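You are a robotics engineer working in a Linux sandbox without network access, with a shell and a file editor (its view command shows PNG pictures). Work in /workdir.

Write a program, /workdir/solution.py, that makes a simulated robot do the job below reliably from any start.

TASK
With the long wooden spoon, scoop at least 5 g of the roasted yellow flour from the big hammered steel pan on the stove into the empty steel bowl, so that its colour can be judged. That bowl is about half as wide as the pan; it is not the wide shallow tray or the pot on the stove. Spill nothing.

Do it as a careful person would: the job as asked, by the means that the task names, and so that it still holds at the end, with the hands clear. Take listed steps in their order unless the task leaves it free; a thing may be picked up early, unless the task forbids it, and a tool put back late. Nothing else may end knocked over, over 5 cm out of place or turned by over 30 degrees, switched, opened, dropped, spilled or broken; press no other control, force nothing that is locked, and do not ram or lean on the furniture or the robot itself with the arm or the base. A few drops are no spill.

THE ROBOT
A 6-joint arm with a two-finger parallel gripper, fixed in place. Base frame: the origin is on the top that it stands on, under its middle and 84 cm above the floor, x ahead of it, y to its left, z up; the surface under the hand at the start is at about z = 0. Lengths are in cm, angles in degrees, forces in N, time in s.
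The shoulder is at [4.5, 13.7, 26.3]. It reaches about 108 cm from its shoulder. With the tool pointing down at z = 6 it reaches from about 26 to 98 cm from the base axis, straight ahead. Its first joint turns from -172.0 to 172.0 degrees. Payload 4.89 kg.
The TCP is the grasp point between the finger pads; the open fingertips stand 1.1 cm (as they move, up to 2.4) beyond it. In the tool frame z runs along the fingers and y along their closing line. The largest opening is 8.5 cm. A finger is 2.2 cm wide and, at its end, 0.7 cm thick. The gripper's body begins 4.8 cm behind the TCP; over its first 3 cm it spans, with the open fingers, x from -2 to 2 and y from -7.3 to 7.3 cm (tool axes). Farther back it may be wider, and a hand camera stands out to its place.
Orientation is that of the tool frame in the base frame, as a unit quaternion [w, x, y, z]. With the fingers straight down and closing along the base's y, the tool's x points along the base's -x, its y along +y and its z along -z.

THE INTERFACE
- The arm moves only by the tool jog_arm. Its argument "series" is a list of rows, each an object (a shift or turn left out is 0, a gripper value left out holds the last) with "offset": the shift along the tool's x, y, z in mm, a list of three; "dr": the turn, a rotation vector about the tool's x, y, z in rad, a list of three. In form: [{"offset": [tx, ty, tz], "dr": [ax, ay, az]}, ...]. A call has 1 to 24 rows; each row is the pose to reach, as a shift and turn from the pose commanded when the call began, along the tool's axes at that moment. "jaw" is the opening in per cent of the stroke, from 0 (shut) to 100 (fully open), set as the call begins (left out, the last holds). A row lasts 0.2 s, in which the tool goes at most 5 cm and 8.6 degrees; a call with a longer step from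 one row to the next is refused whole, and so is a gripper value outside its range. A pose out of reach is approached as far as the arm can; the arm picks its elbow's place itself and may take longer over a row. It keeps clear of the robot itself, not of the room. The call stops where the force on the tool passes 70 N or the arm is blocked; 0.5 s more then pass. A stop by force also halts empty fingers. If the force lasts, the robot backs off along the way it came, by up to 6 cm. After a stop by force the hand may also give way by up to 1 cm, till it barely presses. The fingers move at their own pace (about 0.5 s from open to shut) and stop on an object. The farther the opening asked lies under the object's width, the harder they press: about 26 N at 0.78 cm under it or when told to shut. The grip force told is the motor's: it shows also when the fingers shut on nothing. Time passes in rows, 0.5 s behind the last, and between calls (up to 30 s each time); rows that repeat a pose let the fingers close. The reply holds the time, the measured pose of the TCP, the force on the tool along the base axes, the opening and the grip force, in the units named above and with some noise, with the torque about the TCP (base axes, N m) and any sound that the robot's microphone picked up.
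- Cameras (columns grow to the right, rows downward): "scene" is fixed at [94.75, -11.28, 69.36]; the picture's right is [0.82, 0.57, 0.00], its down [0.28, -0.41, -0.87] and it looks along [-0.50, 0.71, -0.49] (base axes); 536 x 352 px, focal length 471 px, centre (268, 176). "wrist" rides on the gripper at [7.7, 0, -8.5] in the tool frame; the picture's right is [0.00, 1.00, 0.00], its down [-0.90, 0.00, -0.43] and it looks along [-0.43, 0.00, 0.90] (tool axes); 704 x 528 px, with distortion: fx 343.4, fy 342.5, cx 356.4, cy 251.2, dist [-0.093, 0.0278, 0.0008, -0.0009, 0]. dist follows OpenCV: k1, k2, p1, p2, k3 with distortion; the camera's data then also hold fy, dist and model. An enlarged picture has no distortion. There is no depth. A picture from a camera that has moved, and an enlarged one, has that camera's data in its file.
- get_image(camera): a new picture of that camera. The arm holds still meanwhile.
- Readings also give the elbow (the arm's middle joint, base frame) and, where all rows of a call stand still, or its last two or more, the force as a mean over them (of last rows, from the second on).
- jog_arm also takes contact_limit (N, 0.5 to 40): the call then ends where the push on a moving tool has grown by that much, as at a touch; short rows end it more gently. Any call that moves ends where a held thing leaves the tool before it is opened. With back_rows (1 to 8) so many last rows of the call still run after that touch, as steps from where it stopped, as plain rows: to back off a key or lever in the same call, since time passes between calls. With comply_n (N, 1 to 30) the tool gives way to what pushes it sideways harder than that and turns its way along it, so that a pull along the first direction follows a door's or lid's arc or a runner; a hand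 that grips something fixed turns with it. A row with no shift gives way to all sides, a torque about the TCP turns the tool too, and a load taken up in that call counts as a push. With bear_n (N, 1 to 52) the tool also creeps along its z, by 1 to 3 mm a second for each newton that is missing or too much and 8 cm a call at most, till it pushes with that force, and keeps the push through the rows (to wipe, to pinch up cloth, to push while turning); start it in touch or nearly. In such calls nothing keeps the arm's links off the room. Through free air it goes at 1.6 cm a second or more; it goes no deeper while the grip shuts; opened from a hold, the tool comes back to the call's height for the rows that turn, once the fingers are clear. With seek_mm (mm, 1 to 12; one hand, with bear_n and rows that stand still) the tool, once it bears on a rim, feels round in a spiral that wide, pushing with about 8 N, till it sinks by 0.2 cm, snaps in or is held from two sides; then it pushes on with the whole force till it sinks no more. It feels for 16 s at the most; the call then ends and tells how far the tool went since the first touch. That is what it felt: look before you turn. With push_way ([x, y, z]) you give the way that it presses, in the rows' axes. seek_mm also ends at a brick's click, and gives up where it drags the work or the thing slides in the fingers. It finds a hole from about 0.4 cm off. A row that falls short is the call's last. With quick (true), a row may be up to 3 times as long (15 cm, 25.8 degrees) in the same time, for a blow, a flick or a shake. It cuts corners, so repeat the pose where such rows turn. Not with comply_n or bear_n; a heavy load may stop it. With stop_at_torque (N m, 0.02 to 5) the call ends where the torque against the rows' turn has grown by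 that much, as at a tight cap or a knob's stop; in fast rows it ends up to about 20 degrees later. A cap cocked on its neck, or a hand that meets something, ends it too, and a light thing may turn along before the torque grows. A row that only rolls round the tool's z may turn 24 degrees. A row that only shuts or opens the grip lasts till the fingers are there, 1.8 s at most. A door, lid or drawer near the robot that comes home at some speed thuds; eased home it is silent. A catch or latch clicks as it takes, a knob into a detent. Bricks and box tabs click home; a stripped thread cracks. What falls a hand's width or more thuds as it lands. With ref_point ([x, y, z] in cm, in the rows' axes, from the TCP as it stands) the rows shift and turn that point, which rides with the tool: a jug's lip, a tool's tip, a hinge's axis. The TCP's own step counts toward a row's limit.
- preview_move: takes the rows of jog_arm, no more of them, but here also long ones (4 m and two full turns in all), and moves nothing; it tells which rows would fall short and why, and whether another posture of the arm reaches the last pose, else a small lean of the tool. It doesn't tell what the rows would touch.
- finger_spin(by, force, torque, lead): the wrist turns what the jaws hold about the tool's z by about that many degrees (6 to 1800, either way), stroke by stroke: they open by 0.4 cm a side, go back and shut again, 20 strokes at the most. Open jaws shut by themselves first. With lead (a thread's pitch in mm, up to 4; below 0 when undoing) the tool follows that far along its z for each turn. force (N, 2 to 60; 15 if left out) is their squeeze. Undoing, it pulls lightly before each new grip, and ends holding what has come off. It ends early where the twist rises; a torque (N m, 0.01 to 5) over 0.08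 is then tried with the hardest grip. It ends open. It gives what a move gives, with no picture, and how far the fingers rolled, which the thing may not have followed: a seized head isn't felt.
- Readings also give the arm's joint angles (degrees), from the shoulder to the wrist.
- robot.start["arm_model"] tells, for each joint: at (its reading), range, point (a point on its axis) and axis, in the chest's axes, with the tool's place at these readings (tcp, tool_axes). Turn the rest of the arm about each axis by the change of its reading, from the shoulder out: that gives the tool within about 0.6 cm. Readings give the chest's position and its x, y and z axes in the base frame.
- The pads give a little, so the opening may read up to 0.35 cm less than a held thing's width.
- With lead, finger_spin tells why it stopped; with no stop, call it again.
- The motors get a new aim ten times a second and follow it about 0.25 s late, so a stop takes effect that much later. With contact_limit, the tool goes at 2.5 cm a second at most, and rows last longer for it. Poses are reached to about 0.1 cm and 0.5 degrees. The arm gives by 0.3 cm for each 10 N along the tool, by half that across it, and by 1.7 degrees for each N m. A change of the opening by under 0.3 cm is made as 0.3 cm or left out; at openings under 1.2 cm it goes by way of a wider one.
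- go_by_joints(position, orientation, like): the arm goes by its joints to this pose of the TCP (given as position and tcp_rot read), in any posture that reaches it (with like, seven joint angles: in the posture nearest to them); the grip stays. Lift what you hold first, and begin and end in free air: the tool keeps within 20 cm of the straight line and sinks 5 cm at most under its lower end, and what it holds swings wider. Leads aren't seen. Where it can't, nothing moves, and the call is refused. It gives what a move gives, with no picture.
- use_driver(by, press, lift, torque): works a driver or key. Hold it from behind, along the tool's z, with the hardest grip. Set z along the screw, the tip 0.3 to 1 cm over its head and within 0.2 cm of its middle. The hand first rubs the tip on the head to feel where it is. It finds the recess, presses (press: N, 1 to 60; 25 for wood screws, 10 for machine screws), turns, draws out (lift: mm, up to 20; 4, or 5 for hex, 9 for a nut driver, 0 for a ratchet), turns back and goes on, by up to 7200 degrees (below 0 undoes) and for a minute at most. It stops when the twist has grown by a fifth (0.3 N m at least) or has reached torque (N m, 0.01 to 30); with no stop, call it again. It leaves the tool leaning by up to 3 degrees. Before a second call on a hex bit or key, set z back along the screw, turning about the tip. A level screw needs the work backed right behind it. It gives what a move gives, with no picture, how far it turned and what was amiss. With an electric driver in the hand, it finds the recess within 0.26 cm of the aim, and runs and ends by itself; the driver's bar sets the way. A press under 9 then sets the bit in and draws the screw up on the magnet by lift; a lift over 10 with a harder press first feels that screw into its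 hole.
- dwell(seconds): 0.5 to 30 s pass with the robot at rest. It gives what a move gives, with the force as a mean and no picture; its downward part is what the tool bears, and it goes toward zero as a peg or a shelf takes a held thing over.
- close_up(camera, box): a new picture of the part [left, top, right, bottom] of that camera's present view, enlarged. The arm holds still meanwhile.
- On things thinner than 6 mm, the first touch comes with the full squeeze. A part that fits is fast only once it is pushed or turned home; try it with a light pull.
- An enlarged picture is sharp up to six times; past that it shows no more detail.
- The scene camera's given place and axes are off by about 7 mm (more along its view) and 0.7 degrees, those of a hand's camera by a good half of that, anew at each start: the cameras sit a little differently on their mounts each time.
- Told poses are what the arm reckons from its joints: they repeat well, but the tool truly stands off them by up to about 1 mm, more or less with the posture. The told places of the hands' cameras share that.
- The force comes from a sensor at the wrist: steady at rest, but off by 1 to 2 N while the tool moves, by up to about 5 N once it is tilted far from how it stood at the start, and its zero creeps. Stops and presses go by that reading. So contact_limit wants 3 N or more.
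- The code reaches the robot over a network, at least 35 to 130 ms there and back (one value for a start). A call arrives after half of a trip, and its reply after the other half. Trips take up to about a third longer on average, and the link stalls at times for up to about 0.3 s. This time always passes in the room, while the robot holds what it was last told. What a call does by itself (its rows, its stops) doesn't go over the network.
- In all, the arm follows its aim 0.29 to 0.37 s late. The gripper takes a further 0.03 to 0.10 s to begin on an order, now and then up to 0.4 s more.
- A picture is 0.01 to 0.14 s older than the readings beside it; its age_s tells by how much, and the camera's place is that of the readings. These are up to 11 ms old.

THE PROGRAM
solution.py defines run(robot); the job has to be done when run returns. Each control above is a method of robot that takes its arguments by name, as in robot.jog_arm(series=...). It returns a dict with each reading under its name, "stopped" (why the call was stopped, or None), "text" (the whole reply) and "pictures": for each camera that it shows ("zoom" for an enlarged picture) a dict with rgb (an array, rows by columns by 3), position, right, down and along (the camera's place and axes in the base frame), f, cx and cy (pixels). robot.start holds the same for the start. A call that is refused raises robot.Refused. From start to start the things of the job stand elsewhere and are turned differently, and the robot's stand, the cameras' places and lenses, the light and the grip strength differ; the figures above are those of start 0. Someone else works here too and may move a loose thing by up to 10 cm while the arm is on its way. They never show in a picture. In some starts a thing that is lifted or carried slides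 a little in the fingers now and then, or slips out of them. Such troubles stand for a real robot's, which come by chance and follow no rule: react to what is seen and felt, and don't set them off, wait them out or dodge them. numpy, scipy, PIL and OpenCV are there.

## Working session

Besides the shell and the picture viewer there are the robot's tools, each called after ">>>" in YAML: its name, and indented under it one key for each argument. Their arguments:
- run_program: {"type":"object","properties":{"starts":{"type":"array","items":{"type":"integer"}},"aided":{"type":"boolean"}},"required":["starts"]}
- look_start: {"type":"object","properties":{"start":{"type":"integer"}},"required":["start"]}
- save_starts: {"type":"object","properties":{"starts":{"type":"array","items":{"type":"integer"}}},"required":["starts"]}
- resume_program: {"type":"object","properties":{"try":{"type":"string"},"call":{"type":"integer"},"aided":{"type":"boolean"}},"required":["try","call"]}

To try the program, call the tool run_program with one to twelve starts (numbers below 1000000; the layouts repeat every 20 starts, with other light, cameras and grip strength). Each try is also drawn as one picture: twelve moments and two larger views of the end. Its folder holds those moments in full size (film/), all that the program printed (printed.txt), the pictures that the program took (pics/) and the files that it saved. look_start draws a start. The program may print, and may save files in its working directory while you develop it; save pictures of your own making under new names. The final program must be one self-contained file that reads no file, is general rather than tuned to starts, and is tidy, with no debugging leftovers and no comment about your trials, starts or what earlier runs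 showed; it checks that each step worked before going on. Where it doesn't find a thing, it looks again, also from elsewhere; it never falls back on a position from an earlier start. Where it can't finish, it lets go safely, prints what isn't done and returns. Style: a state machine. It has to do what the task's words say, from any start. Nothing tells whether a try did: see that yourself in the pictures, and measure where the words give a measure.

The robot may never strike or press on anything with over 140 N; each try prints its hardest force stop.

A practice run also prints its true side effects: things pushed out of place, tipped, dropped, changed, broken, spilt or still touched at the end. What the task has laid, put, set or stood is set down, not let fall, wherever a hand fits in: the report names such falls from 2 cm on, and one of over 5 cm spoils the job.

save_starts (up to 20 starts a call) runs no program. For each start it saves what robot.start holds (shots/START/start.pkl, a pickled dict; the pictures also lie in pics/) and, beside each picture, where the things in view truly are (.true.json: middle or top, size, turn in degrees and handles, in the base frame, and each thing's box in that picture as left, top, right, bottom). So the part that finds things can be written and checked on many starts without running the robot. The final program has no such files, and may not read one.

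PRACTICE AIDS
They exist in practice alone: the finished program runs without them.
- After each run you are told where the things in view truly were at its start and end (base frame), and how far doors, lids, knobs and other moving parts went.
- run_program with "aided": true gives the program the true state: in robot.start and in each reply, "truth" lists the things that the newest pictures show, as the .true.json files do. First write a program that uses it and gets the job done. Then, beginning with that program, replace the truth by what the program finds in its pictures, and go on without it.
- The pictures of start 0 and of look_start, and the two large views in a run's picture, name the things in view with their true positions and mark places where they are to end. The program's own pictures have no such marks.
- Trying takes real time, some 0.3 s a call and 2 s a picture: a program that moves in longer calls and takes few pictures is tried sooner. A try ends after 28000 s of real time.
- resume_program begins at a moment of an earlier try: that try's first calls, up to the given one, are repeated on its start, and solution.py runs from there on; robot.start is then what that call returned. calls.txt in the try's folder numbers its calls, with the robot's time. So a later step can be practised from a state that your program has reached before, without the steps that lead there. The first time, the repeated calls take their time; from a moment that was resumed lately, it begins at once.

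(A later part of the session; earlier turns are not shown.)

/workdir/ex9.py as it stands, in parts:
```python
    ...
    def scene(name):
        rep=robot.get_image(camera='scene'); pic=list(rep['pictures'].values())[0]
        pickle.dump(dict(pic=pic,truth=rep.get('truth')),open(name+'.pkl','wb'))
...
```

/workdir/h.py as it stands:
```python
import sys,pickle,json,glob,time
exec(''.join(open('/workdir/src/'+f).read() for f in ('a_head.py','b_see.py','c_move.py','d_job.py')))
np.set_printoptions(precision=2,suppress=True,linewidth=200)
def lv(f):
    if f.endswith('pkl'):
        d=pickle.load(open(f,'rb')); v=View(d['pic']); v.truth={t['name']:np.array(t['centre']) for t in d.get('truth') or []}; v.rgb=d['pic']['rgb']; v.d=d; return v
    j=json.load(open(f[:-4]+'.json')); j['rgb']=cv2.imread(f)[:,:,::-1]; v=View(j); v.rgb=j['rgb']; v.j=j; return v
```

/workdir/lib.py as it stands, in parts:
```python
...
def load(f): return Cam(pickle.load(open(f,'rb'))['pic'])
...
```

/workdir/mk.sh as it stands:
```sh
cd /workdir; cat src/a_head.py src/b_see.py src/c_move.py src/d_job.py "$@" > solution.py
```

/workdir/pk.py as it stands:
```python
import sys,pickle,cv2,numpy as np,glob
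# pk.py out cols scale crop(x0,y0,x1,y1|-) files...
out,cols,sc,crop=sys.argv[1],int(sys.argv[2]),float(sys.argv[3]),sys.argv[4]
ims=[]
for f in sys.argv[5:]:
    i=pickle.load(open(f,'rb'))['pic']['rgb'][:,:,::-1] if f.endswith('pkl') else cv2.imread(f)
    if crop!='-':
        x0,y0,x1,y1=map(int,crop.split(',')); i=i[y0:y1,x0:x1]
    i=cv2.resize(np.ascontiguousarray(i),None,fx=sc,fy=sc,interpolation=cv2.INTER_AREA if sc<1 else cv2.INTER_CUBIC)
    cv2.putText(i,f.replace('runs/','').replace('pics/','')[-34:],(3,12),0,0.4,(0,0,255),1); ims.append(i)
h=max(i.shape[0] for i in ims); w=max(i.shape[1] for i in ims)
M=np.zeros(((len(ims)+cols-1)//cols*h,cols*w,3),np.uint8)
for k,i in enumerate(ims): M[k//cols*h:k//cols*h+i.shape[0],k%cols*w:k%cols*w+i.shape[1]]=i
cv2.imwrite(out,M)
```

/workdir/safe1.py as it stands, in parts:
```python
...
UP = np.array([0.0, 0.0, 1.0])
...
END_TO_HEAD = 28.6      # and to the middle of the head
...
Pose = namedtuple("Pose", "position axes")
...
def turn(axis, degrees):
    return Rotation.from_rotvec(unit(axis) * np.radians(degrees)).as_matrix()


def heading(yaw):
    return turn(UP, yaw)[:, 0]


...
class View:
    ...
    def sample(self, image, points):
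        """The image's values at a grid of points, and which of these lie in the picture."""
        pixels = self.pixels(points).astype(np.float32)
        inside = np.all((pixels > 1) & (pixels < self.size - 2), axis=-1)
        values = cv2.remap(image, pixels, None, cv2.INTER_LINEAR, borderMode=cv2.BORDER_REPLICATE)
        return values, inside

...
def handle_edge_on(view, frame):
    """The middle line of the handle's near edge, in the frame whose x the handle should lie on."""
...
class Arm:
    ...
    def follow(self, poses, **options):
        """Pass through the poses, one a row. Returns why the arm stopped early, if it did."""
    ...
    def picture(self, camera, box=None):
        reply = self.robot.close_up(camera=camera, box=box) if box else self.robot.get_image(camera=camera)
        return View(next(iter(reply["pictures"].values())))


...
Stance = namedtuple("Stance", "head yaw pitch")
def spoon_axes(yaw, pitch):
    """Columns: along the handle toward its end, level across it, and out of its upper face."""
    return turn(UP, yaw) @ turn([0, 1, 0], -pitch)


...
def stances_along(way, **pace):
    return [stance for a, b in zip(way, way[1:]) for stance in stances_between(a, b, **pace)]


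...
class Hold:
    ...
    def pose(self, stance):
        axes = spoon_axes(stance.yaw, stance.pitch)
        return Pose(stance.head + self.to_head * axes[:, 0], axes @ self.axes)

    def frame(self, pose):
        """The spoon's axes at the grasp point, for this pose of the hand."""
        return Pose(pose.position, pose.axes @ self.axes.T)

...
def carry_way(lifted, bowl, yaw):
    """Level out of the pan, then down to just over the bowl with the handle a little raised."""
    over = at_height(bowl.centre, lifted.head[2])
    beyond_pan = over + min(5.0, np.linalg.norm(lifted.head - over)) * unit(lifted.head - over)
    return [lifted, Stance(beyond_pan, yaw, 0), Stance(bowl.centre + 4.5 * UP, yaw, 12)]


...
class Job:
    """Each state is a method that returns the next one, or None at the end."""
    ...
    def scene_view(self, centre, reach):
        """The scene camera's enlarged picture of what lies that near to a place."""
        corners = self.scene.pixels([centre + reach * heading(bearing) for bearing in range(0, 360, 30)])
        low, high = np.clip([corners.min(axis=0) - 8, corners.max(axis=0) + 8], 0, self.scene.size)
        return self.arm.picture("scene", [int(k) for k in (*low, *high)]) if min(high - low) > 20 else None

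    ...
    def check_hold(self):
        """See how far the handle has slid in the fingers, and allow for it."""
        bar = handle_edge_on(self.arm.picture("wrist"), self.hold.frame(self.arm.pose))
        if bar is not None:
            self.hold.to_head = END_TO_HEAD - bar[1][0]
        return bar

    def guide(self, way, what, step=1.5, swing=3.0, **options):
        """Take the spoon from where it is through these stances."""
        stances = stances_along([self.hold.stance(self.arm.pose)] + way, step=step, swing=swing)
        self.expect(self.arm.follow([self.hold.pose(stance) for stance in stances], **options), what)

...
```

View /workdir/v/m19.png

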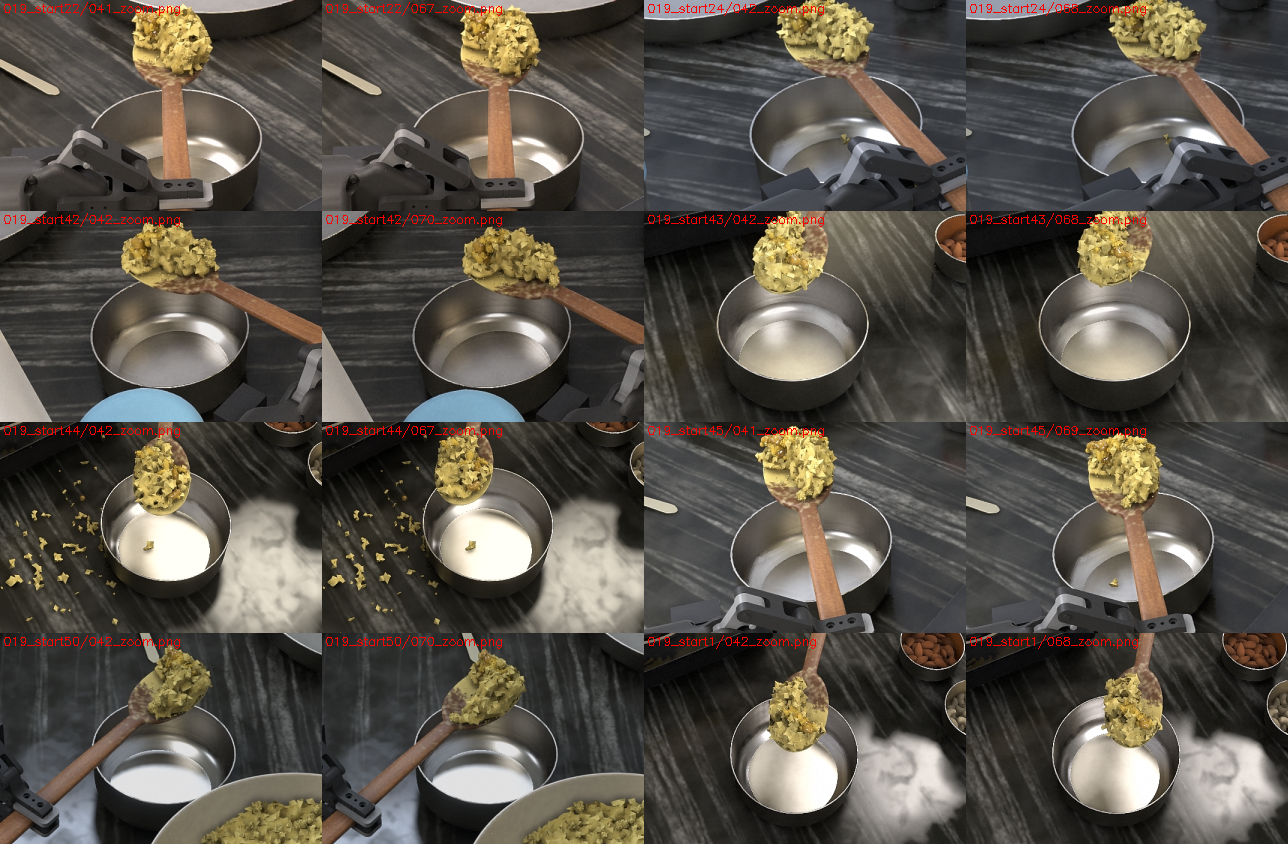

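```bash
cd /workdir && cat > ex13.py <<'E'

def carry(self):
    self.trail = carry_way(self.lifted, self.bowl, self.pour_yaw)
    self.trail[-1]=self.trail[-1]._replace(pitch=0,head=self.trail[-1].head+4*UP)
    self.guide(self.trail[1:], "carrying the flour", step=3.5)
    return self.aim
Job.carry=carry
def aim(self):
    rs=np.random.RandomState(int(abs(self.scene.eye.sum())*100)); p=rs.choice([5,8,11])
    base=self.trail[-1]._replace(pitch=p)
    see=lambda:self.scene_view(self.bowl.centre+3*UP,14)
    h0=self.hold.to_head; out=[]
    def note():
        bar=handle_edge_on(self.arm.picture("wrist"), self.hold.frame(self.arm.pose))
        out.append('%.2f'%(END_TO_HEAD-bar[1][0]-h0) if bar else '-'); see()
    note()
    self.guide([base],'x')
    v=heading(base.yaw+90)*2.5
    for k in range(7):
        self.guide([base._replace(head=base.head+v+3*UP),base._replace(head=base.head-v+3*UP),base]*2,'x',step=1.4); note()
    print('pitch',p,'yaw %.1f'%base.yaw,'%.2f'%h0,*out)
Job.aim=aim
E
bash mk.sh ex13.py
```

```text
(no output)
```

>>> run_program:
  starts: [22,24,42,43,44,45,50,1]

```text
start 22: the program ran to its end; ended at 83 s after 54 calls; force stops 0; side effects: spilled 16 ml or g; wooden spoon is still touched; something was spilt; picture: runs/020_start22/film.png
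truly, at the start (base frame, cm): wooden spoon middle [72.8, 48.3, 18.8], turned -26.0 degrees; hammered steel kadhai pan middle [65.0, 55.0, 16.1], turned 0.0 degrees; large steel bowl middle [35.0, 46.0, 3.0], turned 0.0 degrees
truly, at the end (base frame, cm): wooden spoon middle [43.4, 39.4, 16.2], turned -36.0 degrees; hammered steel kadhai pan middle [65.0, 55.0, 16.1], turned 0.0 degrees; large steel bowl middle [35.0, 46.0, 3.0], turned 0.0 degrees; pot tongs handle middle [64.1, 31.0, 1.3], turned to -6.0 degrees (shut -6.0, open 35.0); steel pot tongs middle [62.8, 28.6, 1.6], turned -119.0 degrees; steel almond bowl middle [41.5, 21.5, 2.0], turned 0.0 degrees; left brass burner middle [64.7, 54.2, 10.3], turned 0.0 degrees; black pan support middle [64.7, 54.2, 10.3], turned 36.0 degrees; steel cashew bowl middle [30.5, 22.0, 2.0], turned 0.0 degrees; left gas knob middle [81.7, 37.7, 4.9], turned to -0.0 degrees (shut 0.0, open 180.0); steel raisin bowl middle [19.5, 21.0, 2.0], turned 0.0 degrees
truly, parts that move: pot tongs handle turns from -6 (shut) to 35 (open) degrees: -6 at the start, -6 to -6 on the way, -6 at the end; dial turns from 0 (shut) to 355 (open) degrees: 0 at the start, 0 to 0 on the way, 0 at the end; left gas knob turns from 0 (shut) to 180 (open) degrees: -0 at the start, -0 to -0 on the way, -0 at the end; middle gas knob turns from 0 (shut) to 180 (open) degrees: -0 at the start, -0 to -0 on the way, -0 at the end; right gas knob turns from 0 (shut) to 180 (open) degrees: -0 at the start, -0 to -0 on the way, -0 at the end; lighter plunger slides from 0 (shut) to 14 (open) mm: -0 at the start, -0 to -0 on the way, -0 at the end
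pitch 11 yaw -36.4 20.66 -0.07 -0.05 0.46 0.44 0.46 0.46 0.47 0.47

start 24: the program ran to its end; ended at 81 s after 55 calls; force stops 0; side effects: spilled 45 ml or g; wooden spoon is still touched; something was spilt; picture: runs/020_start24/film.png
truly, at the start (base frame, cm): wooden spoon middle [67.8, 48.3, 18.8], turned -26.0 degrees; hammered steel kadhai pan middle [60.0, 55.0, 16.1], turned 0.0 degrees; large steel bowl middle [30.0, 46.0, 3.0], turned 0.0 degrees; dial middle [27.0, 77.0, 4.8], turned to 0.0 degrees (shut 0.0, open 355.0); kitchen timer middle [27.0, 77.0, 1.7], turned -12.0 degrees; wide steel mixing tray middle [1.0, 74.0, 2.0], turned 0.0 degrees
truly, at the end (base frame, cm): wooden spoon middle [38.0, 38.3, 15.8], turned -41.0 degrees; hammered steel kadhai pan middle [60.0, 55.0, 16.1], turned 0.0 degrees; large steel bowl middle [30.0, 46.0, 3.0], turned 0.0 degrees; steel almond bowl middle [36.5, 21.5, 2.0], turned 0.0 degrees; pot tongs handle middle [59.1, 31.0, 1.3], turned to -6.0 degrees (shut -6.0, open 35.0); steel pot tongs middle [57.8, 28.6, 1.6], turned -119.0 degrees; steel cashew bowl middle [25.5, 22.0, 2.0], turned 0.0 degrees; left brass burner middle [59.7, 54.2, 10.3], turned 0.0 degrees; black pan support middle [59.7, 54.2, 10.3], turned 36.0 degrees; left gas knob middle [76.7, 37.7, 4.9], turned to -0.0 degrees (shut 0.0, open 180.0); middle gas knob middle [87.6, 37.7, 4.9], turned to -0.0 degrees (shut 0.0, open 180.0)
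truly, parts that move: dial turns from 0 (shut) to 355 (open) degrees: 0 at the start, 0 to 0 on the way, 0 at the end; left gas knob turns from 0 (shut) to 180 (open) degrees: -0 at the start, -0 to -0 on the way, -0 at the end; middle gas knob turns from 0 (shut) to 180 (open) degrees: -0 at the start, -0 to -0 on the way, -0 at the end; pot tongs handle turns from -6 (shut) to 35 (open) degrees: -6 at the start, -6 to -6 on the way, -6 at the end; right gas knob turns from 0 (shut) to 180 (open) degrees: -0 at the start, -0 to -0 on the way, -0 at the end
pitch 8 yaw -40.9 20.78 -0.28 -0.29 -0.28 -0.24 -0.31 -0.28 -0.26 -0.27

start 42: the program ran to its end; ended at 84 s after 55 calls; force stops 0; side effects: spilled 47 ml or g; wooden spoon is still touched; something was spilt; picture: runs/020_start42/film.png
truly, at the start (base frame, cm): wooden spoon middle [72.8, 48.3, 18.8], turned -26.0 degrees; hammered steel kadhai pan middle [65.0, 55.0, 16.1], turned 0.0 degrees; large steel bowl middle [35.0, 46.0, 3.0], turned 0.0 degrees; big steel spoon middle [4.0, 44.3, 0.2], turned 12.0 degrees; steel sugar bowl middle [1.0, 25.0, 3.1], turned 0.0 degrees; steel raisin bowl middle [19.5, 21.0, 2.0], turned 0.0 degrees; wide steel mixing tray middle [6.0, 74.0, 2.0], turned 0.0 degrees
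truly, at the end (base frame, cm): wooden spoon middle [44.3, 38.8, 16.5], turned -35.0 degrees; hammered steel kadhai pan middle [65.0, 55.0, 16.1], turned 0.0 degrees; large steel bowl middle [35.0, 46.0, 3.0], turned 0.0 degrees; pot tongs handle middle [64.1, 31.0, 1.3], turned to -6.0 degrees (shut -6.0, open 35.0); steel pot tongs middle [62.8, 28.6, 1.6], turned -119.0 degrees; left brass burner middle [64.7, 54.2, 10.3], turned 0.0 degrees; black pan support middle [64.7, 54.2, 10.3], turned 36.0 degrees; left gas knob middle [81.7, 37.7, 4.9], turned to -0.0 degrees (shut 0.0, open 180.0); steel ghee bowl middle [85.3, 23.9, 2.4], turned 0.0 degrees; middle gas knob middle [92.6, 37.7, 4.9], turned to -0.0 degrees (shut 0.0, open 180.0)
truly, parts that move: left gas knob turns from 0 (shut) to 180 (open) degrees: -0 at the start, -0 to -0 on the way, -0 at the end; pot tongs handle turns from -6 (shut) to 35 (open) degrees: -6 at the start, -6 to -6 on the way, -6 at the end; dial turns from 0 (shut) to 355 (open) degrees: 0 at the start, 0 to 0 on the way, 0 at the end; middle gas knob turns from 0 (shut) to 180 (open) degrees: -0 at the start, -0 to -0 on the way, -0 at the end; right gas knob turns from 0 (shut) to 180 (open) degrees: -0 at the start, -0 to -0 on the way, -0 at the end
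pitch 11 yaw -37.1 20.56 -0.27 -0.24 -0.29 0.09 0.13 0.07 0.08 0.06

start 43: the program ran to its end; ended at 81 s after 55 calls; force stops 0; side effects: spilled 45 ml or g; wooden spoon is still touched; something was spilt; picture: runs/020_start43/film.png
truly, at the start (base frame, cm): wooden spoon middle [67.8, 48.3, 18.8], turned -26.0 degrees; hammered steel kadhai pan middle [60.0, 55.0, 16.1], turned 0.0 degrees; large steel bowl middle [30.0, 46.0, 3.0], turned 0.0 degrees; left brass burner middle [59.7, 54.2, 10.3], turned 0.0 degrees; black pan support middle [59.7, 54.2, 10.3], turned 36.0 degrees; pot tongs handle middle [59.1, 31.0, 1.3], turned to -6.0 degrees (shut -6.0, open 35.0); steel pot tongs middle [57.8, 28.6, 1.6], turned -119.0 degrees; steel almond bowl middle [36.5, 21.5, 2.0], turned 0.0 degrees; steel cashew bowl middle [25.5, 22.0, 2.0], turned 0.0 degrees; left gas knob middle [76.7, 37.7, 4.9], turned to -0.0 degrees (shut 0.0, open 180.0)
truly, at the end (base frame, cm): wooden spoon middle [36.1, 41.2, 15.2], turned -43.0 degrees; hammered steel kadhai pan middle [60.0, 55.0, 16.1], turned 0.0 degrees; large steel bowl middle [30.0, 46.0, 3.0], turned 0.0 degrees; pot tongs handle middle [59.1, 31.0, 1.3], turned to -6.0 degrees (shut -6.0, open 35.0); steel almond bowl middle [36.5, 21.5, 2.0], turned 0.0 degrees; steel pot tongs middle [57.8, 28.6, 1.6], turned -119.0 degrees; left brass burner middle [59.7, 54.2, 10.3], turned 0.0 degrees; black pan support middle [59.7, 54.2, 10.3], turned 36.0 degrees; steel cashew bowl middle [25.5, 22.0, 2.0], turned 0.0 degrees; left gas knob middle [76.7, 37.7, 4.9], turned to -0.0 degrees (shut 0.0, open 180.0); steel raisin bowl middle [14.5, 21.0, 2.0], turned 0.0 degrees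; steel ghee bowl middle [80.3, 23.9, 2.4], turned 0.0 degrees; steel ghee spoon middle [82.0, 21.1, 3.5], turned -50.0 degrees
truly, parts that move: pot tongs handle turns from -6 (shut) to 35 (open) degrees: -6 at the start, -6 to -6 on the way, -6 at the end; left gas knob turns from 0 (shut) to 180 (open) degrees: -0 at the start, -0 to -0 on the way, -0 at the end; dial turns from 0 (shut) to 355 (open) degrees: 0 at the start, 0 to 0 on the way, 0 at the end; middle gas knob turns from 0 (shut) to 180 (open) degrees: -0 at the start, -0 to -0 on the way, -0 at the end; right gas knob turns from 0 (shut) to 180 (open) degrees: -0 at the start, -0 to -0 on the way, -0 at the end
pitch 8 yaw -41.1 20.59 -0.01 0.78 1.40 1.56 1.56 1.55 2.14 -

start 44: the program ran to its end; ended at 80 s after 55 calls; force stops 0; side effects: spilled 41 ml or g; wooden spoon is still touched; something was spilt; picture: runs/020_start44/film.png
truly, at the start (base frame, cm): wooden spoon middle [67.8, 48.3, 18.8], turned -26.0 degrees; hammered steel kadhai pan middle [60.0, 55.0, 16.1], turned 0.0 degrees; large steel bowl middle [30.0, 46.0, 3.0], turned 0.0 degrees; pot tongs handle middle [59.1, 31.0, 1.3], turned to -6.0 degrees (shut -6.0, open 35.0); steel pot tongs middle [57.8, 28.6, 1.6], turned -119.0 degrees; black pan support middle [59.7, 54.2, 10.3], turned 36.0 degrees; left gas knob middle [76.7, 37.7, 4.9], turned to -0.0 degrees (shut 0.0, open 180.0); steel almond bowl middle [36.5, 21.5, 2.0], turned 0.0 degrees; steel ghee spoon middle [82.0, 21.1, 3.5], turned -50.0 degrees; steel ghee bowl middle [80.3, 23.9, 2.4], turned 0.0 degrees
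truly, at the end (base frame, cm): wooden spoon middle [39.4, 38.9, 16.5], turned -35.0 degrees; hammered steel kadhai pan middle [60.0, 55.0, 16.1], turned 0.0 degrees; large steel bowl middle [30.0, 46.0, 3.0], turned 0.0 degrees; pot tongs handle middle [59.1, 31.0, 1.3], turned to -6.0 degrees (shut -6.0, open 35.0); steel pot tongs middle [57.8, 28.6, 1.6], turned -119.0 degrees; steel almond bowl middle [36.5, 21.5, 2.0], turned 0.0 degrees; left brass burner middle [59.7, 54.2, 10.3], turned 0.0 degrees; black pan support middle [59.7, 54.2, 10.3], turned 36.0 degrees; steel cashew bowl middle [25.5, 22.0, 2.0], turned 0.0 degrees; steel raisin bowl middle [14.5, 21.0, 2.0], turned 0.0 degrees; steel ghee bowl middle [80.3, 23.9, 2.4], turned 0.0 degrees; steel ghee spoon middle [82.0, 21.1, 3.5], turned -50.0 degrees; middle gas knob middle [87.6, 37.7, 4.9], turned to -0.0 degrees (shut 0.0, open 180.0)
truly, parts that move: pot tongs handle turns from -6 (shut) to 35 (open) degrees: -6 at the start, -6 to -6 on the way, -6 at the end; left gas knob turns from 0 (shut) to 180 (open) degrees: -0 at the start, -0 to -0 on the way, -0 at the end; middle gas knob turns from 0 (shut) to 180 (open) degrees: -0 at the start, -0 to -0 on the way, -0 at the end; dial turns from 0 (shut) to 355 (open) degrees: 0 at the start, 0 to 0 on the way, 0 at the end; right gas knob turns from 0 (shut) to 180 (open) degrees: -0 at the start, -0 to -0 on the way, -0 at the end; lighter plunger slides from 0 (shut) to 14 (open) mm: -0 at the start, -0 to -0 on the way, -0 at the end
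pitch 11 yaw -36.3 20.57 -0.13 0.25 0.24 0.28 0.25 0.24 0.20 0.23

start 45: the program ran to its end; ended at 84 s after 54 calls; force stops 0; side effects: spilled 8 ml or g; wooden spoon is still touched; something was spilt; picture: runs/020_start45/film.png
truly, at the start (base frame, cm): wooden spoon middle [72.8, 48.3, 18.8], turned -26.0 degrees; hammered steel kadhai pan middle [65.0, 55.0, 16.1], turned 0.0 degrees; large steel bowl middle [35.0, 46.0, 3.0], turned 0.0 degrees; big steel spoon middle [4.0, 44.3, 0.2], turned 12.0 degrees
truly, at the end (base frame, cm): wooden spoon middle [42.9, 39.1, 15.8], turned -42.0 degrees; hammered steel kadhai pan middle [65.0, 55.0, 16.1], turned 0.0 degrees; large steel bowl middle [35.0, 46.0, 3.0], turned 0.0 degrees; steel almond bowl middle [41.5, 21.5, 2.0], turned 0.0 degrees; pot tongs handle middle [64.1, 31.0, 1.3], turned to -6.0 degrees (shut -6.0, open 35.0); steel pot tongs middle [62.8, 28.6, 1.6], turned -119.0 degrees; left brass burner middle [64.7, 54.2, 10.3], turned 0.0 degrees; black pan support middle [64.7, 54.2, 10.3], turned 36.0 degrees; steel cashew bowl middle [30.5, 22.0, 2.0], turned 0.0 degrees; left gas knob middle [81.7, 37.7, 4.9], turned to -0.0 degrees (shut 0.0, open 180.0)
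truly, parts that move: pot tongs handle turns from -6 (shut) to 35 (open) degrees: -6 at the start, -6 to -6 on the way, -6 at the end; dial turns from 0 (shut) to 355 (open) degrees: 0 at the start, 0 to 0 on the way, 0 at the end; left gas knob turns from 0 (shut) to 180 (open) degrees: -0 at the start, -0 to -0 on the way, -0 at the end; middle gas knob turns from 0 (shut) to 180 (open) degrees: -0 at the start, -0 to -0 on the way, -0 at the end; right gas knob turns from 0 (shut) to 180 (open) degrees: -0 at the start, -0 to -0 on the way, -0 at the end; lighter plunger slides from 0 (shut) to 14 (open) mm: -0 at the start, -0 to -0 on the way, -0 at the end
pitch 8 yaw -40.7 20.61 -0.37 -0.02 -0.02 -0.01 0.47 0.43 0.66 0.68

start 50: the program ran to its end; ended at 84 s after 55 calls; force stops 0; side effects: spilled 41 ml or g; wooden spoon is still touched; something was spilt; picture: runs/020_start50/film.png
truly, at the start (base frame, cm): wooden spoon middle [72.8, 48.3, 18.8], turned -26.0 degrees; hammered steel kadhai pan middle [65.0, 55.0, 16.1], turned 0.0 degrees; large steel bowl middle [35.0, 46.0, 3.0], turned 0.0 degrees; steel almond bowl middle [41.5, 21.5, 2.0], turned 0.0 degrees; pot tongs handle middle [64.1, 31.0, 1.3], turned to -6.0 degrees (shut -6.0, open 35.0); steel pot tongs middle [62.8, 28.6, 1.6], turned -119.0 degrees
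truly, at the end (base frame, cm): wooden spoon middle [43.5, 38.5, 16.2], turned -41.0 degrees; hammered steel kadhai pan middle [65.0, 55.0, 16.1], turned 0.0 degrees; large steel bowl middle [35.0, 46.0, 3.0], turned 0.0 degrees; steel almond bowl middle [41.5, 21.5, 2.0], turned 0.0 degrees; pot tongs handle middle [64.1, 31.0, 1.3], turned to -6.0 degrees (shut -6.0, open 35.0); steel pot tongs middle [62.8, 28.6, 1.6], turned -119.0 degrees; left brass burner middle [64.7, 54.2, 10.3], turned 0.0 degrees; black pan support middle [64.7, 54.2, 10.3], turned 36.0 degrees; steel cashew bowl middle [30.5, 22.0, 2.0], turned 0.0 degrees; left gas knob middle [81.7, 37.7, 4.9], turned to -0.0 degrees (shut 0.0, open 180.0); steel raisin bowl middle [19.5, 21.0, 2.0], turned 0.0 degrees; steel ghee bowl middle [85.3, 23.9, 2.4], turned 0.0 degrees; steel ghee spoon middle [87.0, 21.1, 3.5], turned -50.0 degrees
truly, parts that move: pot tongs handle turns from -6 (shut) to 35 (open) degrees: -6 at the start, -6 to -6 on the way, -6 at the end; dial turns from 0 (shut) to 355 (open) degrees: 0 at the start, 0 to 0 on the way, 0 at the end; left gas knob turns from 0 (shut) to 180 (open) degrees: -0 at the start, -0 to -0 on the way, -0 at the end; middle gas knob turns from 0 (shut) to 180 (open) degrees: -0 at the start, -0 to -0 on the way, -0 at the end; right gas knob turns from 0 (shut) to 180 (open) degrees: -0 at the start, -0 to -0 on the way, -0 at the end; lighter plunger slides from 0 (shut) to 14 (open) mm: -0 at the start, -0 to -0 on the way, -0 at the end
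pitch 11 yaw -40.8 20.59 -0.03 -0.02 -0.08 -0.08 -0.08 -0.05 -0.05 -0.04

start 1: the program ran to its end; ended at 82 s after 55 calls; force stops 0; side effects: spilled 41 ml or g; wooden spoon is still touched; something was spilt; picture: runs/020_start1/film.png
truly, at the start (base frame, cm): wooden spoon middle [62.8, 48.3, 18.8], turned -26.0 degrees; hammered steel kadhai pan middle [55.0, 55.0, 16.1], turned 0.0 degrees; large steel bowl middle [25.0, 46.0, 3.0], turned 0.0 degrees; black pan support middle [54.7, 54.2, 10.3], turned 36.0 degrees; pot tongs handle middle [54.1, 31.0, 1.3], turned to -6.0 degrees (shut -6.0, open 35.0); steel pot tongs middle [52.8, 28.6, 1.6], turned -119.0 degrees; left gas knob middle [71.7, 37.7, 4.9], turned to -0.0 degrees (shut 0.0, open 180.0); steel ghee spoon middle [77.0, 21.1, 3.5], turned -50.0 degrees; steel ghee bowl middle [75.3, 23.9, 2.4], turned 0.0 degrees; middle gas knob middle [82.6, 37.7, 4.9], turned to -0.0 degrees (shut 0.0, open 180.0); steel almond bowl middle [31.5, 21.5, 2.0], turned 0.0 degrees
truly, at the end (base frame, cm): wooden spoon middle [32.5, 38.5, 15.2], turned -39.0 degrees; hammered steel kadhai pan middle [55.0, 55.0, 16.1], turned 0.0 degrees; large steel bowl middle [25.0, 46.0, 3.0], turned 0.0 degrees; pot tongs handle middle [54.1, 31.0, 1.3], turned to -6.0 degrees (shut -6.0, open 35.0); steel pot tongs middle [52.8, 28.6, 1.6], turned -119.0 degrees; steel almond bowl middle [31.5, 21.5, 2.0], turned 0.0 degrees; left brass burner middle [54.7, 54.2, 10.3], turned 0.0 degrees; black pan support middle [54.7, 54.2, 10.3], turned 36.0 degrees; steel cashew bowl middle [20.5, 22.0, 2.0], turned 0.0 degrees; left gas knob middle [71.7, 37.7, 4.9], turned to -0.0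 degrees (shut 0.0, open 180.0); steel raisin bowl middle [9.5, 21.0, 2.0], turned 0.0 degrees; steel ghee bowl middle [75.3, 23.9, 2.4], turned 0.0 degrees; steel ghee spoon middle [77.0, 21.1, 3.5], turned -50.0 degrees; middle gas knob middle [82.6, 37.7, 4.9], turned to -0.0 degrees (shut 0.0, open 180.0)
truly, parts that move: pot tongs handle turns from -6 (shut) to 35 (open) degrees: -6 at the start, -6 to -6 on the way, -6 at the end; left gas knob turns from 0 (shut) to 180 (open) degrees: -0 at the start, -0 to -0 on the way, -0 at the end; middle gas knob turns from 0 (shut) to 180 (open) degrees: -0 at the start, -0 to -0 on the way, -0 at the end; dial turns from 0 (shut) to 355 (open) degrees: 0 at the start, 0 to 0 on the way, 0 at the end; right gas knob turns from 0 (shut) to 180 (open) degrees: -0 at the start, -0 to -0 on the way, -0 at the end; lighter plunger slides from 0 (shut) to 14 (open) mm: -0 at the start, -0 to -0 on the way, -0 at the end
pitch 5 yaw -41.2 20.59 0.00 0.50 0.52 1.07 1.40 1.39 1.34 1.37
```

```bash
cd /workdir && python3 pk.py v/m20.png 4 0.6 - $(for s in 22 24 42 43 44 45 50 1; do ls runs/020_start$s/pics/*zoom.png | sed -n '2p;$p'; done)
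```

```text
(no output)
```

View /workdir/v/m20.png

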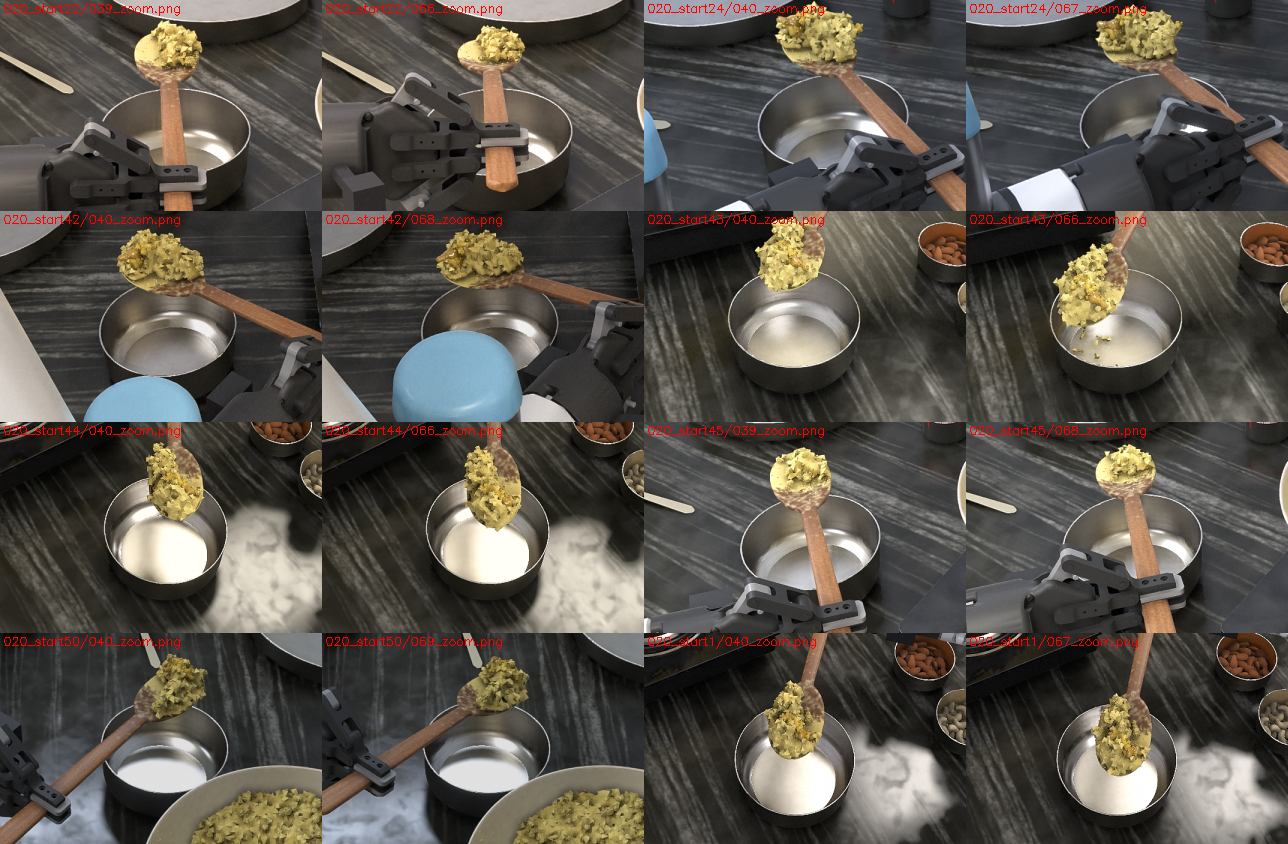

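```bash
cd /workdir; ls runs/019_start44/film | tr '\n' ' '; sed -n 24,36p runs/019_start44/calls.txt | tr '\n' ';'; ls runs/019_start44/pics/*wrist.png | sed -n 10,13p; python3 pk.py v/m44.png 2 1.0 - $(ls runs/019_start44/film/* | sed -n 6,8p) $(ls runs/019_start44/pics/*wrist.png | sed -n 12p)
```

```text
00_0s.png 01_0s.png 02_12s.png 03_18s.png 04_24s.png 05_35s.png 06_43s.png 07_54s.png 08_64s.png 09_69s.png 10_84s.png 11_84s.png 24 33.6 s jog_arm;25 35.0 s jog_arm;26 36.7 s jog_arm;27 36.8 s get_image;28 38.3 s jog_arm;29 42.8 s jog_arm;30 42.8 s get_image;31 47.9 s jog_arm;32 49.4 s jog_arm;33 49.5 s get_image;34 49.6 s close_up;35 54.3 s jog_arm;36 54.3 s get_image;runs/019_start44/pics/027_wrist.png
runs/019_start44/pics/033_wrist.png
runs/019_start44/pics/037_wrist.png
runs/019_start44/pics/041_wrist.png
```

View /workdir/v/m44.png

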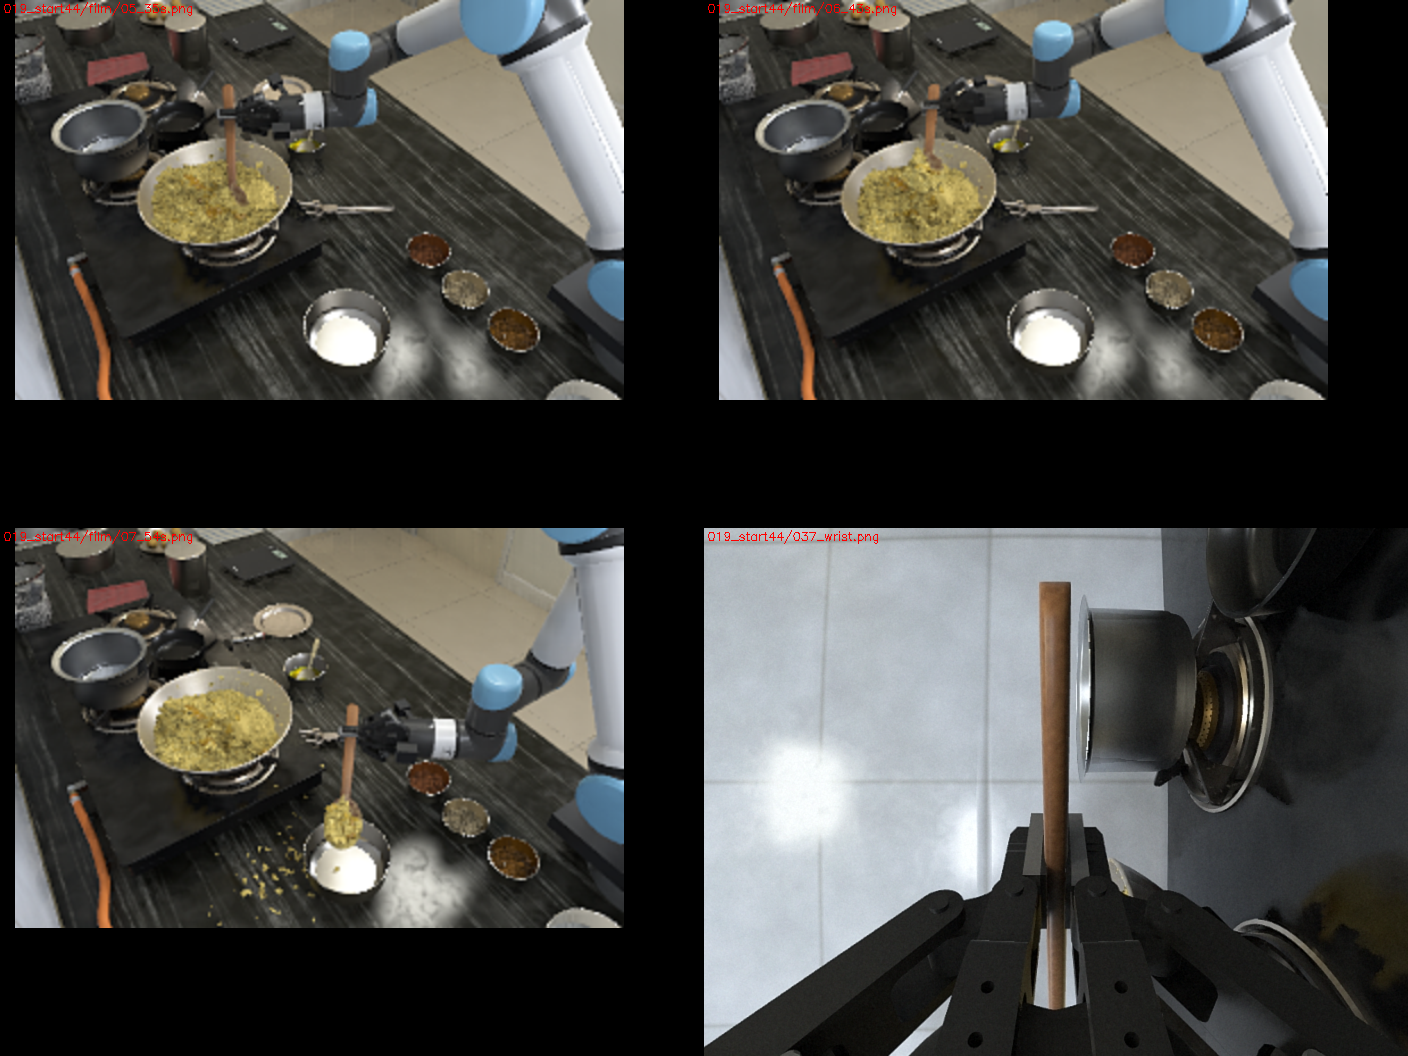

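```bash
cd /workdir && cat > th.py <<'E'
from h import *
def frame_of(v):
    # tool frame from camera pose (nominal mount)
    cam=np.array([[0,1,0],[-0.9,0,-0.43],[-0.43,0,0.9]]); u,_,w=np.linalg.svd(cam); cam=u@w
    T=v.axes.T@cam
    return v.eye-T@np.array([7.7,0,-8.5]),T
def prof(f):
    v=lv(f); p,T=frame_of(v)
    xs=np.arange(2.5,7.6,1.0); out=[]
    lab=cv2.cvtColor(np.ascontiguousarray(v.rgb),cv2.COLOR_RGB2LAB).astype(np.float32)[...,1]
    for x in xs:
        ys=np.arange(-1.2,1.2,0.01); X,Y=np.meshgrid(np.arange(x-.4,x+.4,.05),ys,indexing='ij')
        g=p+X[...,None]*T[:,0]+Y[...,None]*T[:,1]-1.1*T[:,2]
        a=v.sample(lab,g)[0].mean(0); a=a-np.median(np.r_[a[:30],a[-30:]]); a/=np.percentile(a,90)
        k=np.where(a>0.5)[0]
        out.append('%.3f'%((k[-1]-k[0])*.01)+'@%.2f'%((ys[k[-1]]+ys[k[0]])/2))
    return out
for d in sys.argv[1:]:
    fs=sorted(glob.glob(d+'/pics/*wrist.png'))
    print(d)
    for f in fs[10:13]+fs[-1:]: print('  ',f[-13:-10],*prof(f))
E
python3 th.py runs/019_start44 runs/019_start1 runs/019_start43 runs/020_start22 runs/020_start45 runs/018_start43
```

```text
runs/019_start44
   033 0.540@-0.17 0.530@-0.15 0.540@-0.16 0.530@-0.15 0.540@-0.16 0.550@-0.15
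   037 0.520@-0.18 0.510@-0.16 0.520@-0.16 0.530@-0.15 0.550@-0.14 0.560@-0.14
   041 0.530@-0.17 0.510@-0.16 0.510@-0.16 0.490@-0.16 0.530@-0.15 0.580@-0.15
   066 0.510@-0.17 0.490@-0.17 0.520@-0.17 0.520@-0.17 0.550@-0.15 0.590@-0.15
runs/019_start1
   033 0.560@-0.18 0.540@-0.20 0.550@-0.20 0.560@-0.20 0.570@-0.20 0.590@-0.19
   037 0.530@-0.19 0.510@-0.19 0.520@-0.19 0.560@-0.18 0.570@-0.17 0.560@-0.17
   041 0.540@-0.18 0.560@-0.19 0.530@-0.19 0.510@-0.20 0.560@-0.19 0.580@-0.17
   067 0.560@-0.18 0.590@-0.18 0.550@-0.19 0.520@-0.20 0.560@-0.19 0.560@-0.17
runs/019_start43
   033 0.560@-0.20 0.570@-0.19 0.560@-0.20 0.560@-0.20 0.580@-0.20 0.580@-0.19
   037 0.580@-0.20 0.560@-0.20 0.550@-0.20 0.550@-0.20 0.580@-0.20 0.570@-0.19
   041 0.550@-0.20 0.550@-0.21 0.540@-0.22 0.550@-0.21 0.580@-0.22 0.580@-0.20
   067 0.550@-0.20 0.550@-0.20 0.560@-0.21 0.520@-0.22 0.580@-0.22 0.580@-0.20
runs/020_start22
   032 0.560@0.07 0.540@0.08 0.540@0.09 0.540@0.09 0.530@0.10 0.550@0.11
   036 0.540@0.06 0.510@0.07 0.510@0.07 0.510@0.06 0.540@0.06 0.530@0.06
   038 0.550@0.06 0.520@0.05 0.510@0.05 0.500@0.04 0.530@0.05 0.560@0.05
   065 0.550@0.07 0.540@0.07 0.550@0.07 0.520@0.06 0.520@0.07 0.540@0.08
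runs/020_start45
   032 0.590@0.03 0.610@0.03 0.620@0.02 0.610@0.02 0.620@0.01 0.630@0.01
   036 0.560@0.00 0.560@0.00 0.580@-0.01 0.600@-0.01 0.620@-0.02 0.610@-0.02
   038 0.570@0.01 0.580@-0.01 0.580@-0.03 0.570@-0.04 0.610@-0.03 0.630@-0.04
   067 0.600@0.01 0.620@0.00 0.630@-0.00 0.630@-0.01 0.660@-0.02 0.840@0.08
runs/018_start43
   033 0.560@-0.20 0.560@-0.20 0.560@-0.21 0.550@-0.21 0.570@-0.20 0.590@-0.20
   037 0.570@-0.19 0.540@-0.19 0.550@-0.19 0.560@-0.19 0.570@-0.18 0.570@-0.17
   037 0.570@-0.19 0.540@-0.19 0.550@-0.19 0.560@-0.19 0.570@-0.18 0.570@-0.17
```

```bash
cd /workdir && cat > keys.py <<'E'
import sys,glob,json
# keys.py start:variant ...
out={}
for a in sys.argv[1:]:
    s,v=a.split(':')
    f=sorted(glob.glob('runs/*_start%s/pics/000_scene.json'%s))[-1]
    out[round(sum(json.load(open(f))['position']),1)]=v
assert len(out)==len(sys.argv)-1
print('\nVAR=%r\ndef variant(job): return VAR[min(VAR,key=lambda k:abs(k-job.scene.eye.sum()))]'%out)
E
python3 keys.py 26:b3 47:b3 40:b45 48:b45 46:p42 49:p42 51:p50 21:p50 41:r25 25:r25 23:s 27:s > var.py; cat var.py
cat > ex14.py <<'E'

def scoop(self):
    head,yaw,pitch=self.rest; V=variant(self); print(V)
    ax=spoon_axes(yaw,pitch)[:,0]; v=heading(yaw+90)
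    self.guide([Stance(head+0.8*UP,yaw,pitch)],'raise',step=0.2)
    if V[0]=='b':
        head=head+{'b3':3,'b45':4.5}[V]*ax
        self.guide([Stance(head+0.8*UP,yaw,pitch)],'back',step=0.5)
        self.guide([Stance(head+3*UP-ax,yaw,pitch/2),self.lifted],'s',step=0.5,swing=1.5)
    elif V[0]=='p':
        p=int(V[1:])
        self.guide([Stance(head+1.5*UP,yaw,p),Stance(head+6.5*UP,yaw,p)],'steep',step=0.5,swing=2.5)
        self.guide([self.lifted],'s',step=0.5,swing=3)
    elif V[0]=='r':
        way=stances_along([Stance(head+0.8*UP,yaw,pitch),Stance(head+4*UP,yaw,pitch/2),self.lifted],step=0.5,swing=1.5)
        n=len(way); poses=[]
        for k,s in enumerate(way):
            P=self.hold.pose(s); a=spoon_axes(s.yaw,s.pitch)[:,0]
            r=np.interp(k,[-1,6,n-6,n-1],[0,25,25,0])
            poses.append(Pose(P.position,turn(a,r*np.sign(np.cross(a,-P.axes[:,2])[2]))@P.axes))
        print(self.arm.follow(poses))
    else:
        s=Stance(head+6.5*UP,yaw,25)
        self.guide([s],'up',step=0.5)
        P=self.hold.pose(s); u=heading(yaw)
        print(self.arm.follow([Pose(P.position+u*2.2*(-1)**k,P.axes) for k in range(8)]+[P]))
        self.guide([self.lifted],'s',step=0.5,swing=3)
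    self.check_hold()
    return self.carry
Job.scoop=scoop
def aim(self):
    self.scene_view(self.bowl.centre+5*UP,8)
Job.aim=aim
E
bash mk.sh var.py ex14.py
```

```text
VAR={138.3: 'b3', 192.6: 'b3', 111.3: 'b45', 230.4: 'b45', 167.2: 'p42', 185.6: 'p42', 166.3: 'p50', 220.1: 'p50', 179.0: 'r25', 205.0: 'r25', 156.7: 's', 316.7: 's'}
def variant(job): return VAR[min(VAR,key=lambda k:abs(k-job.scene.eye.sum()))]
```

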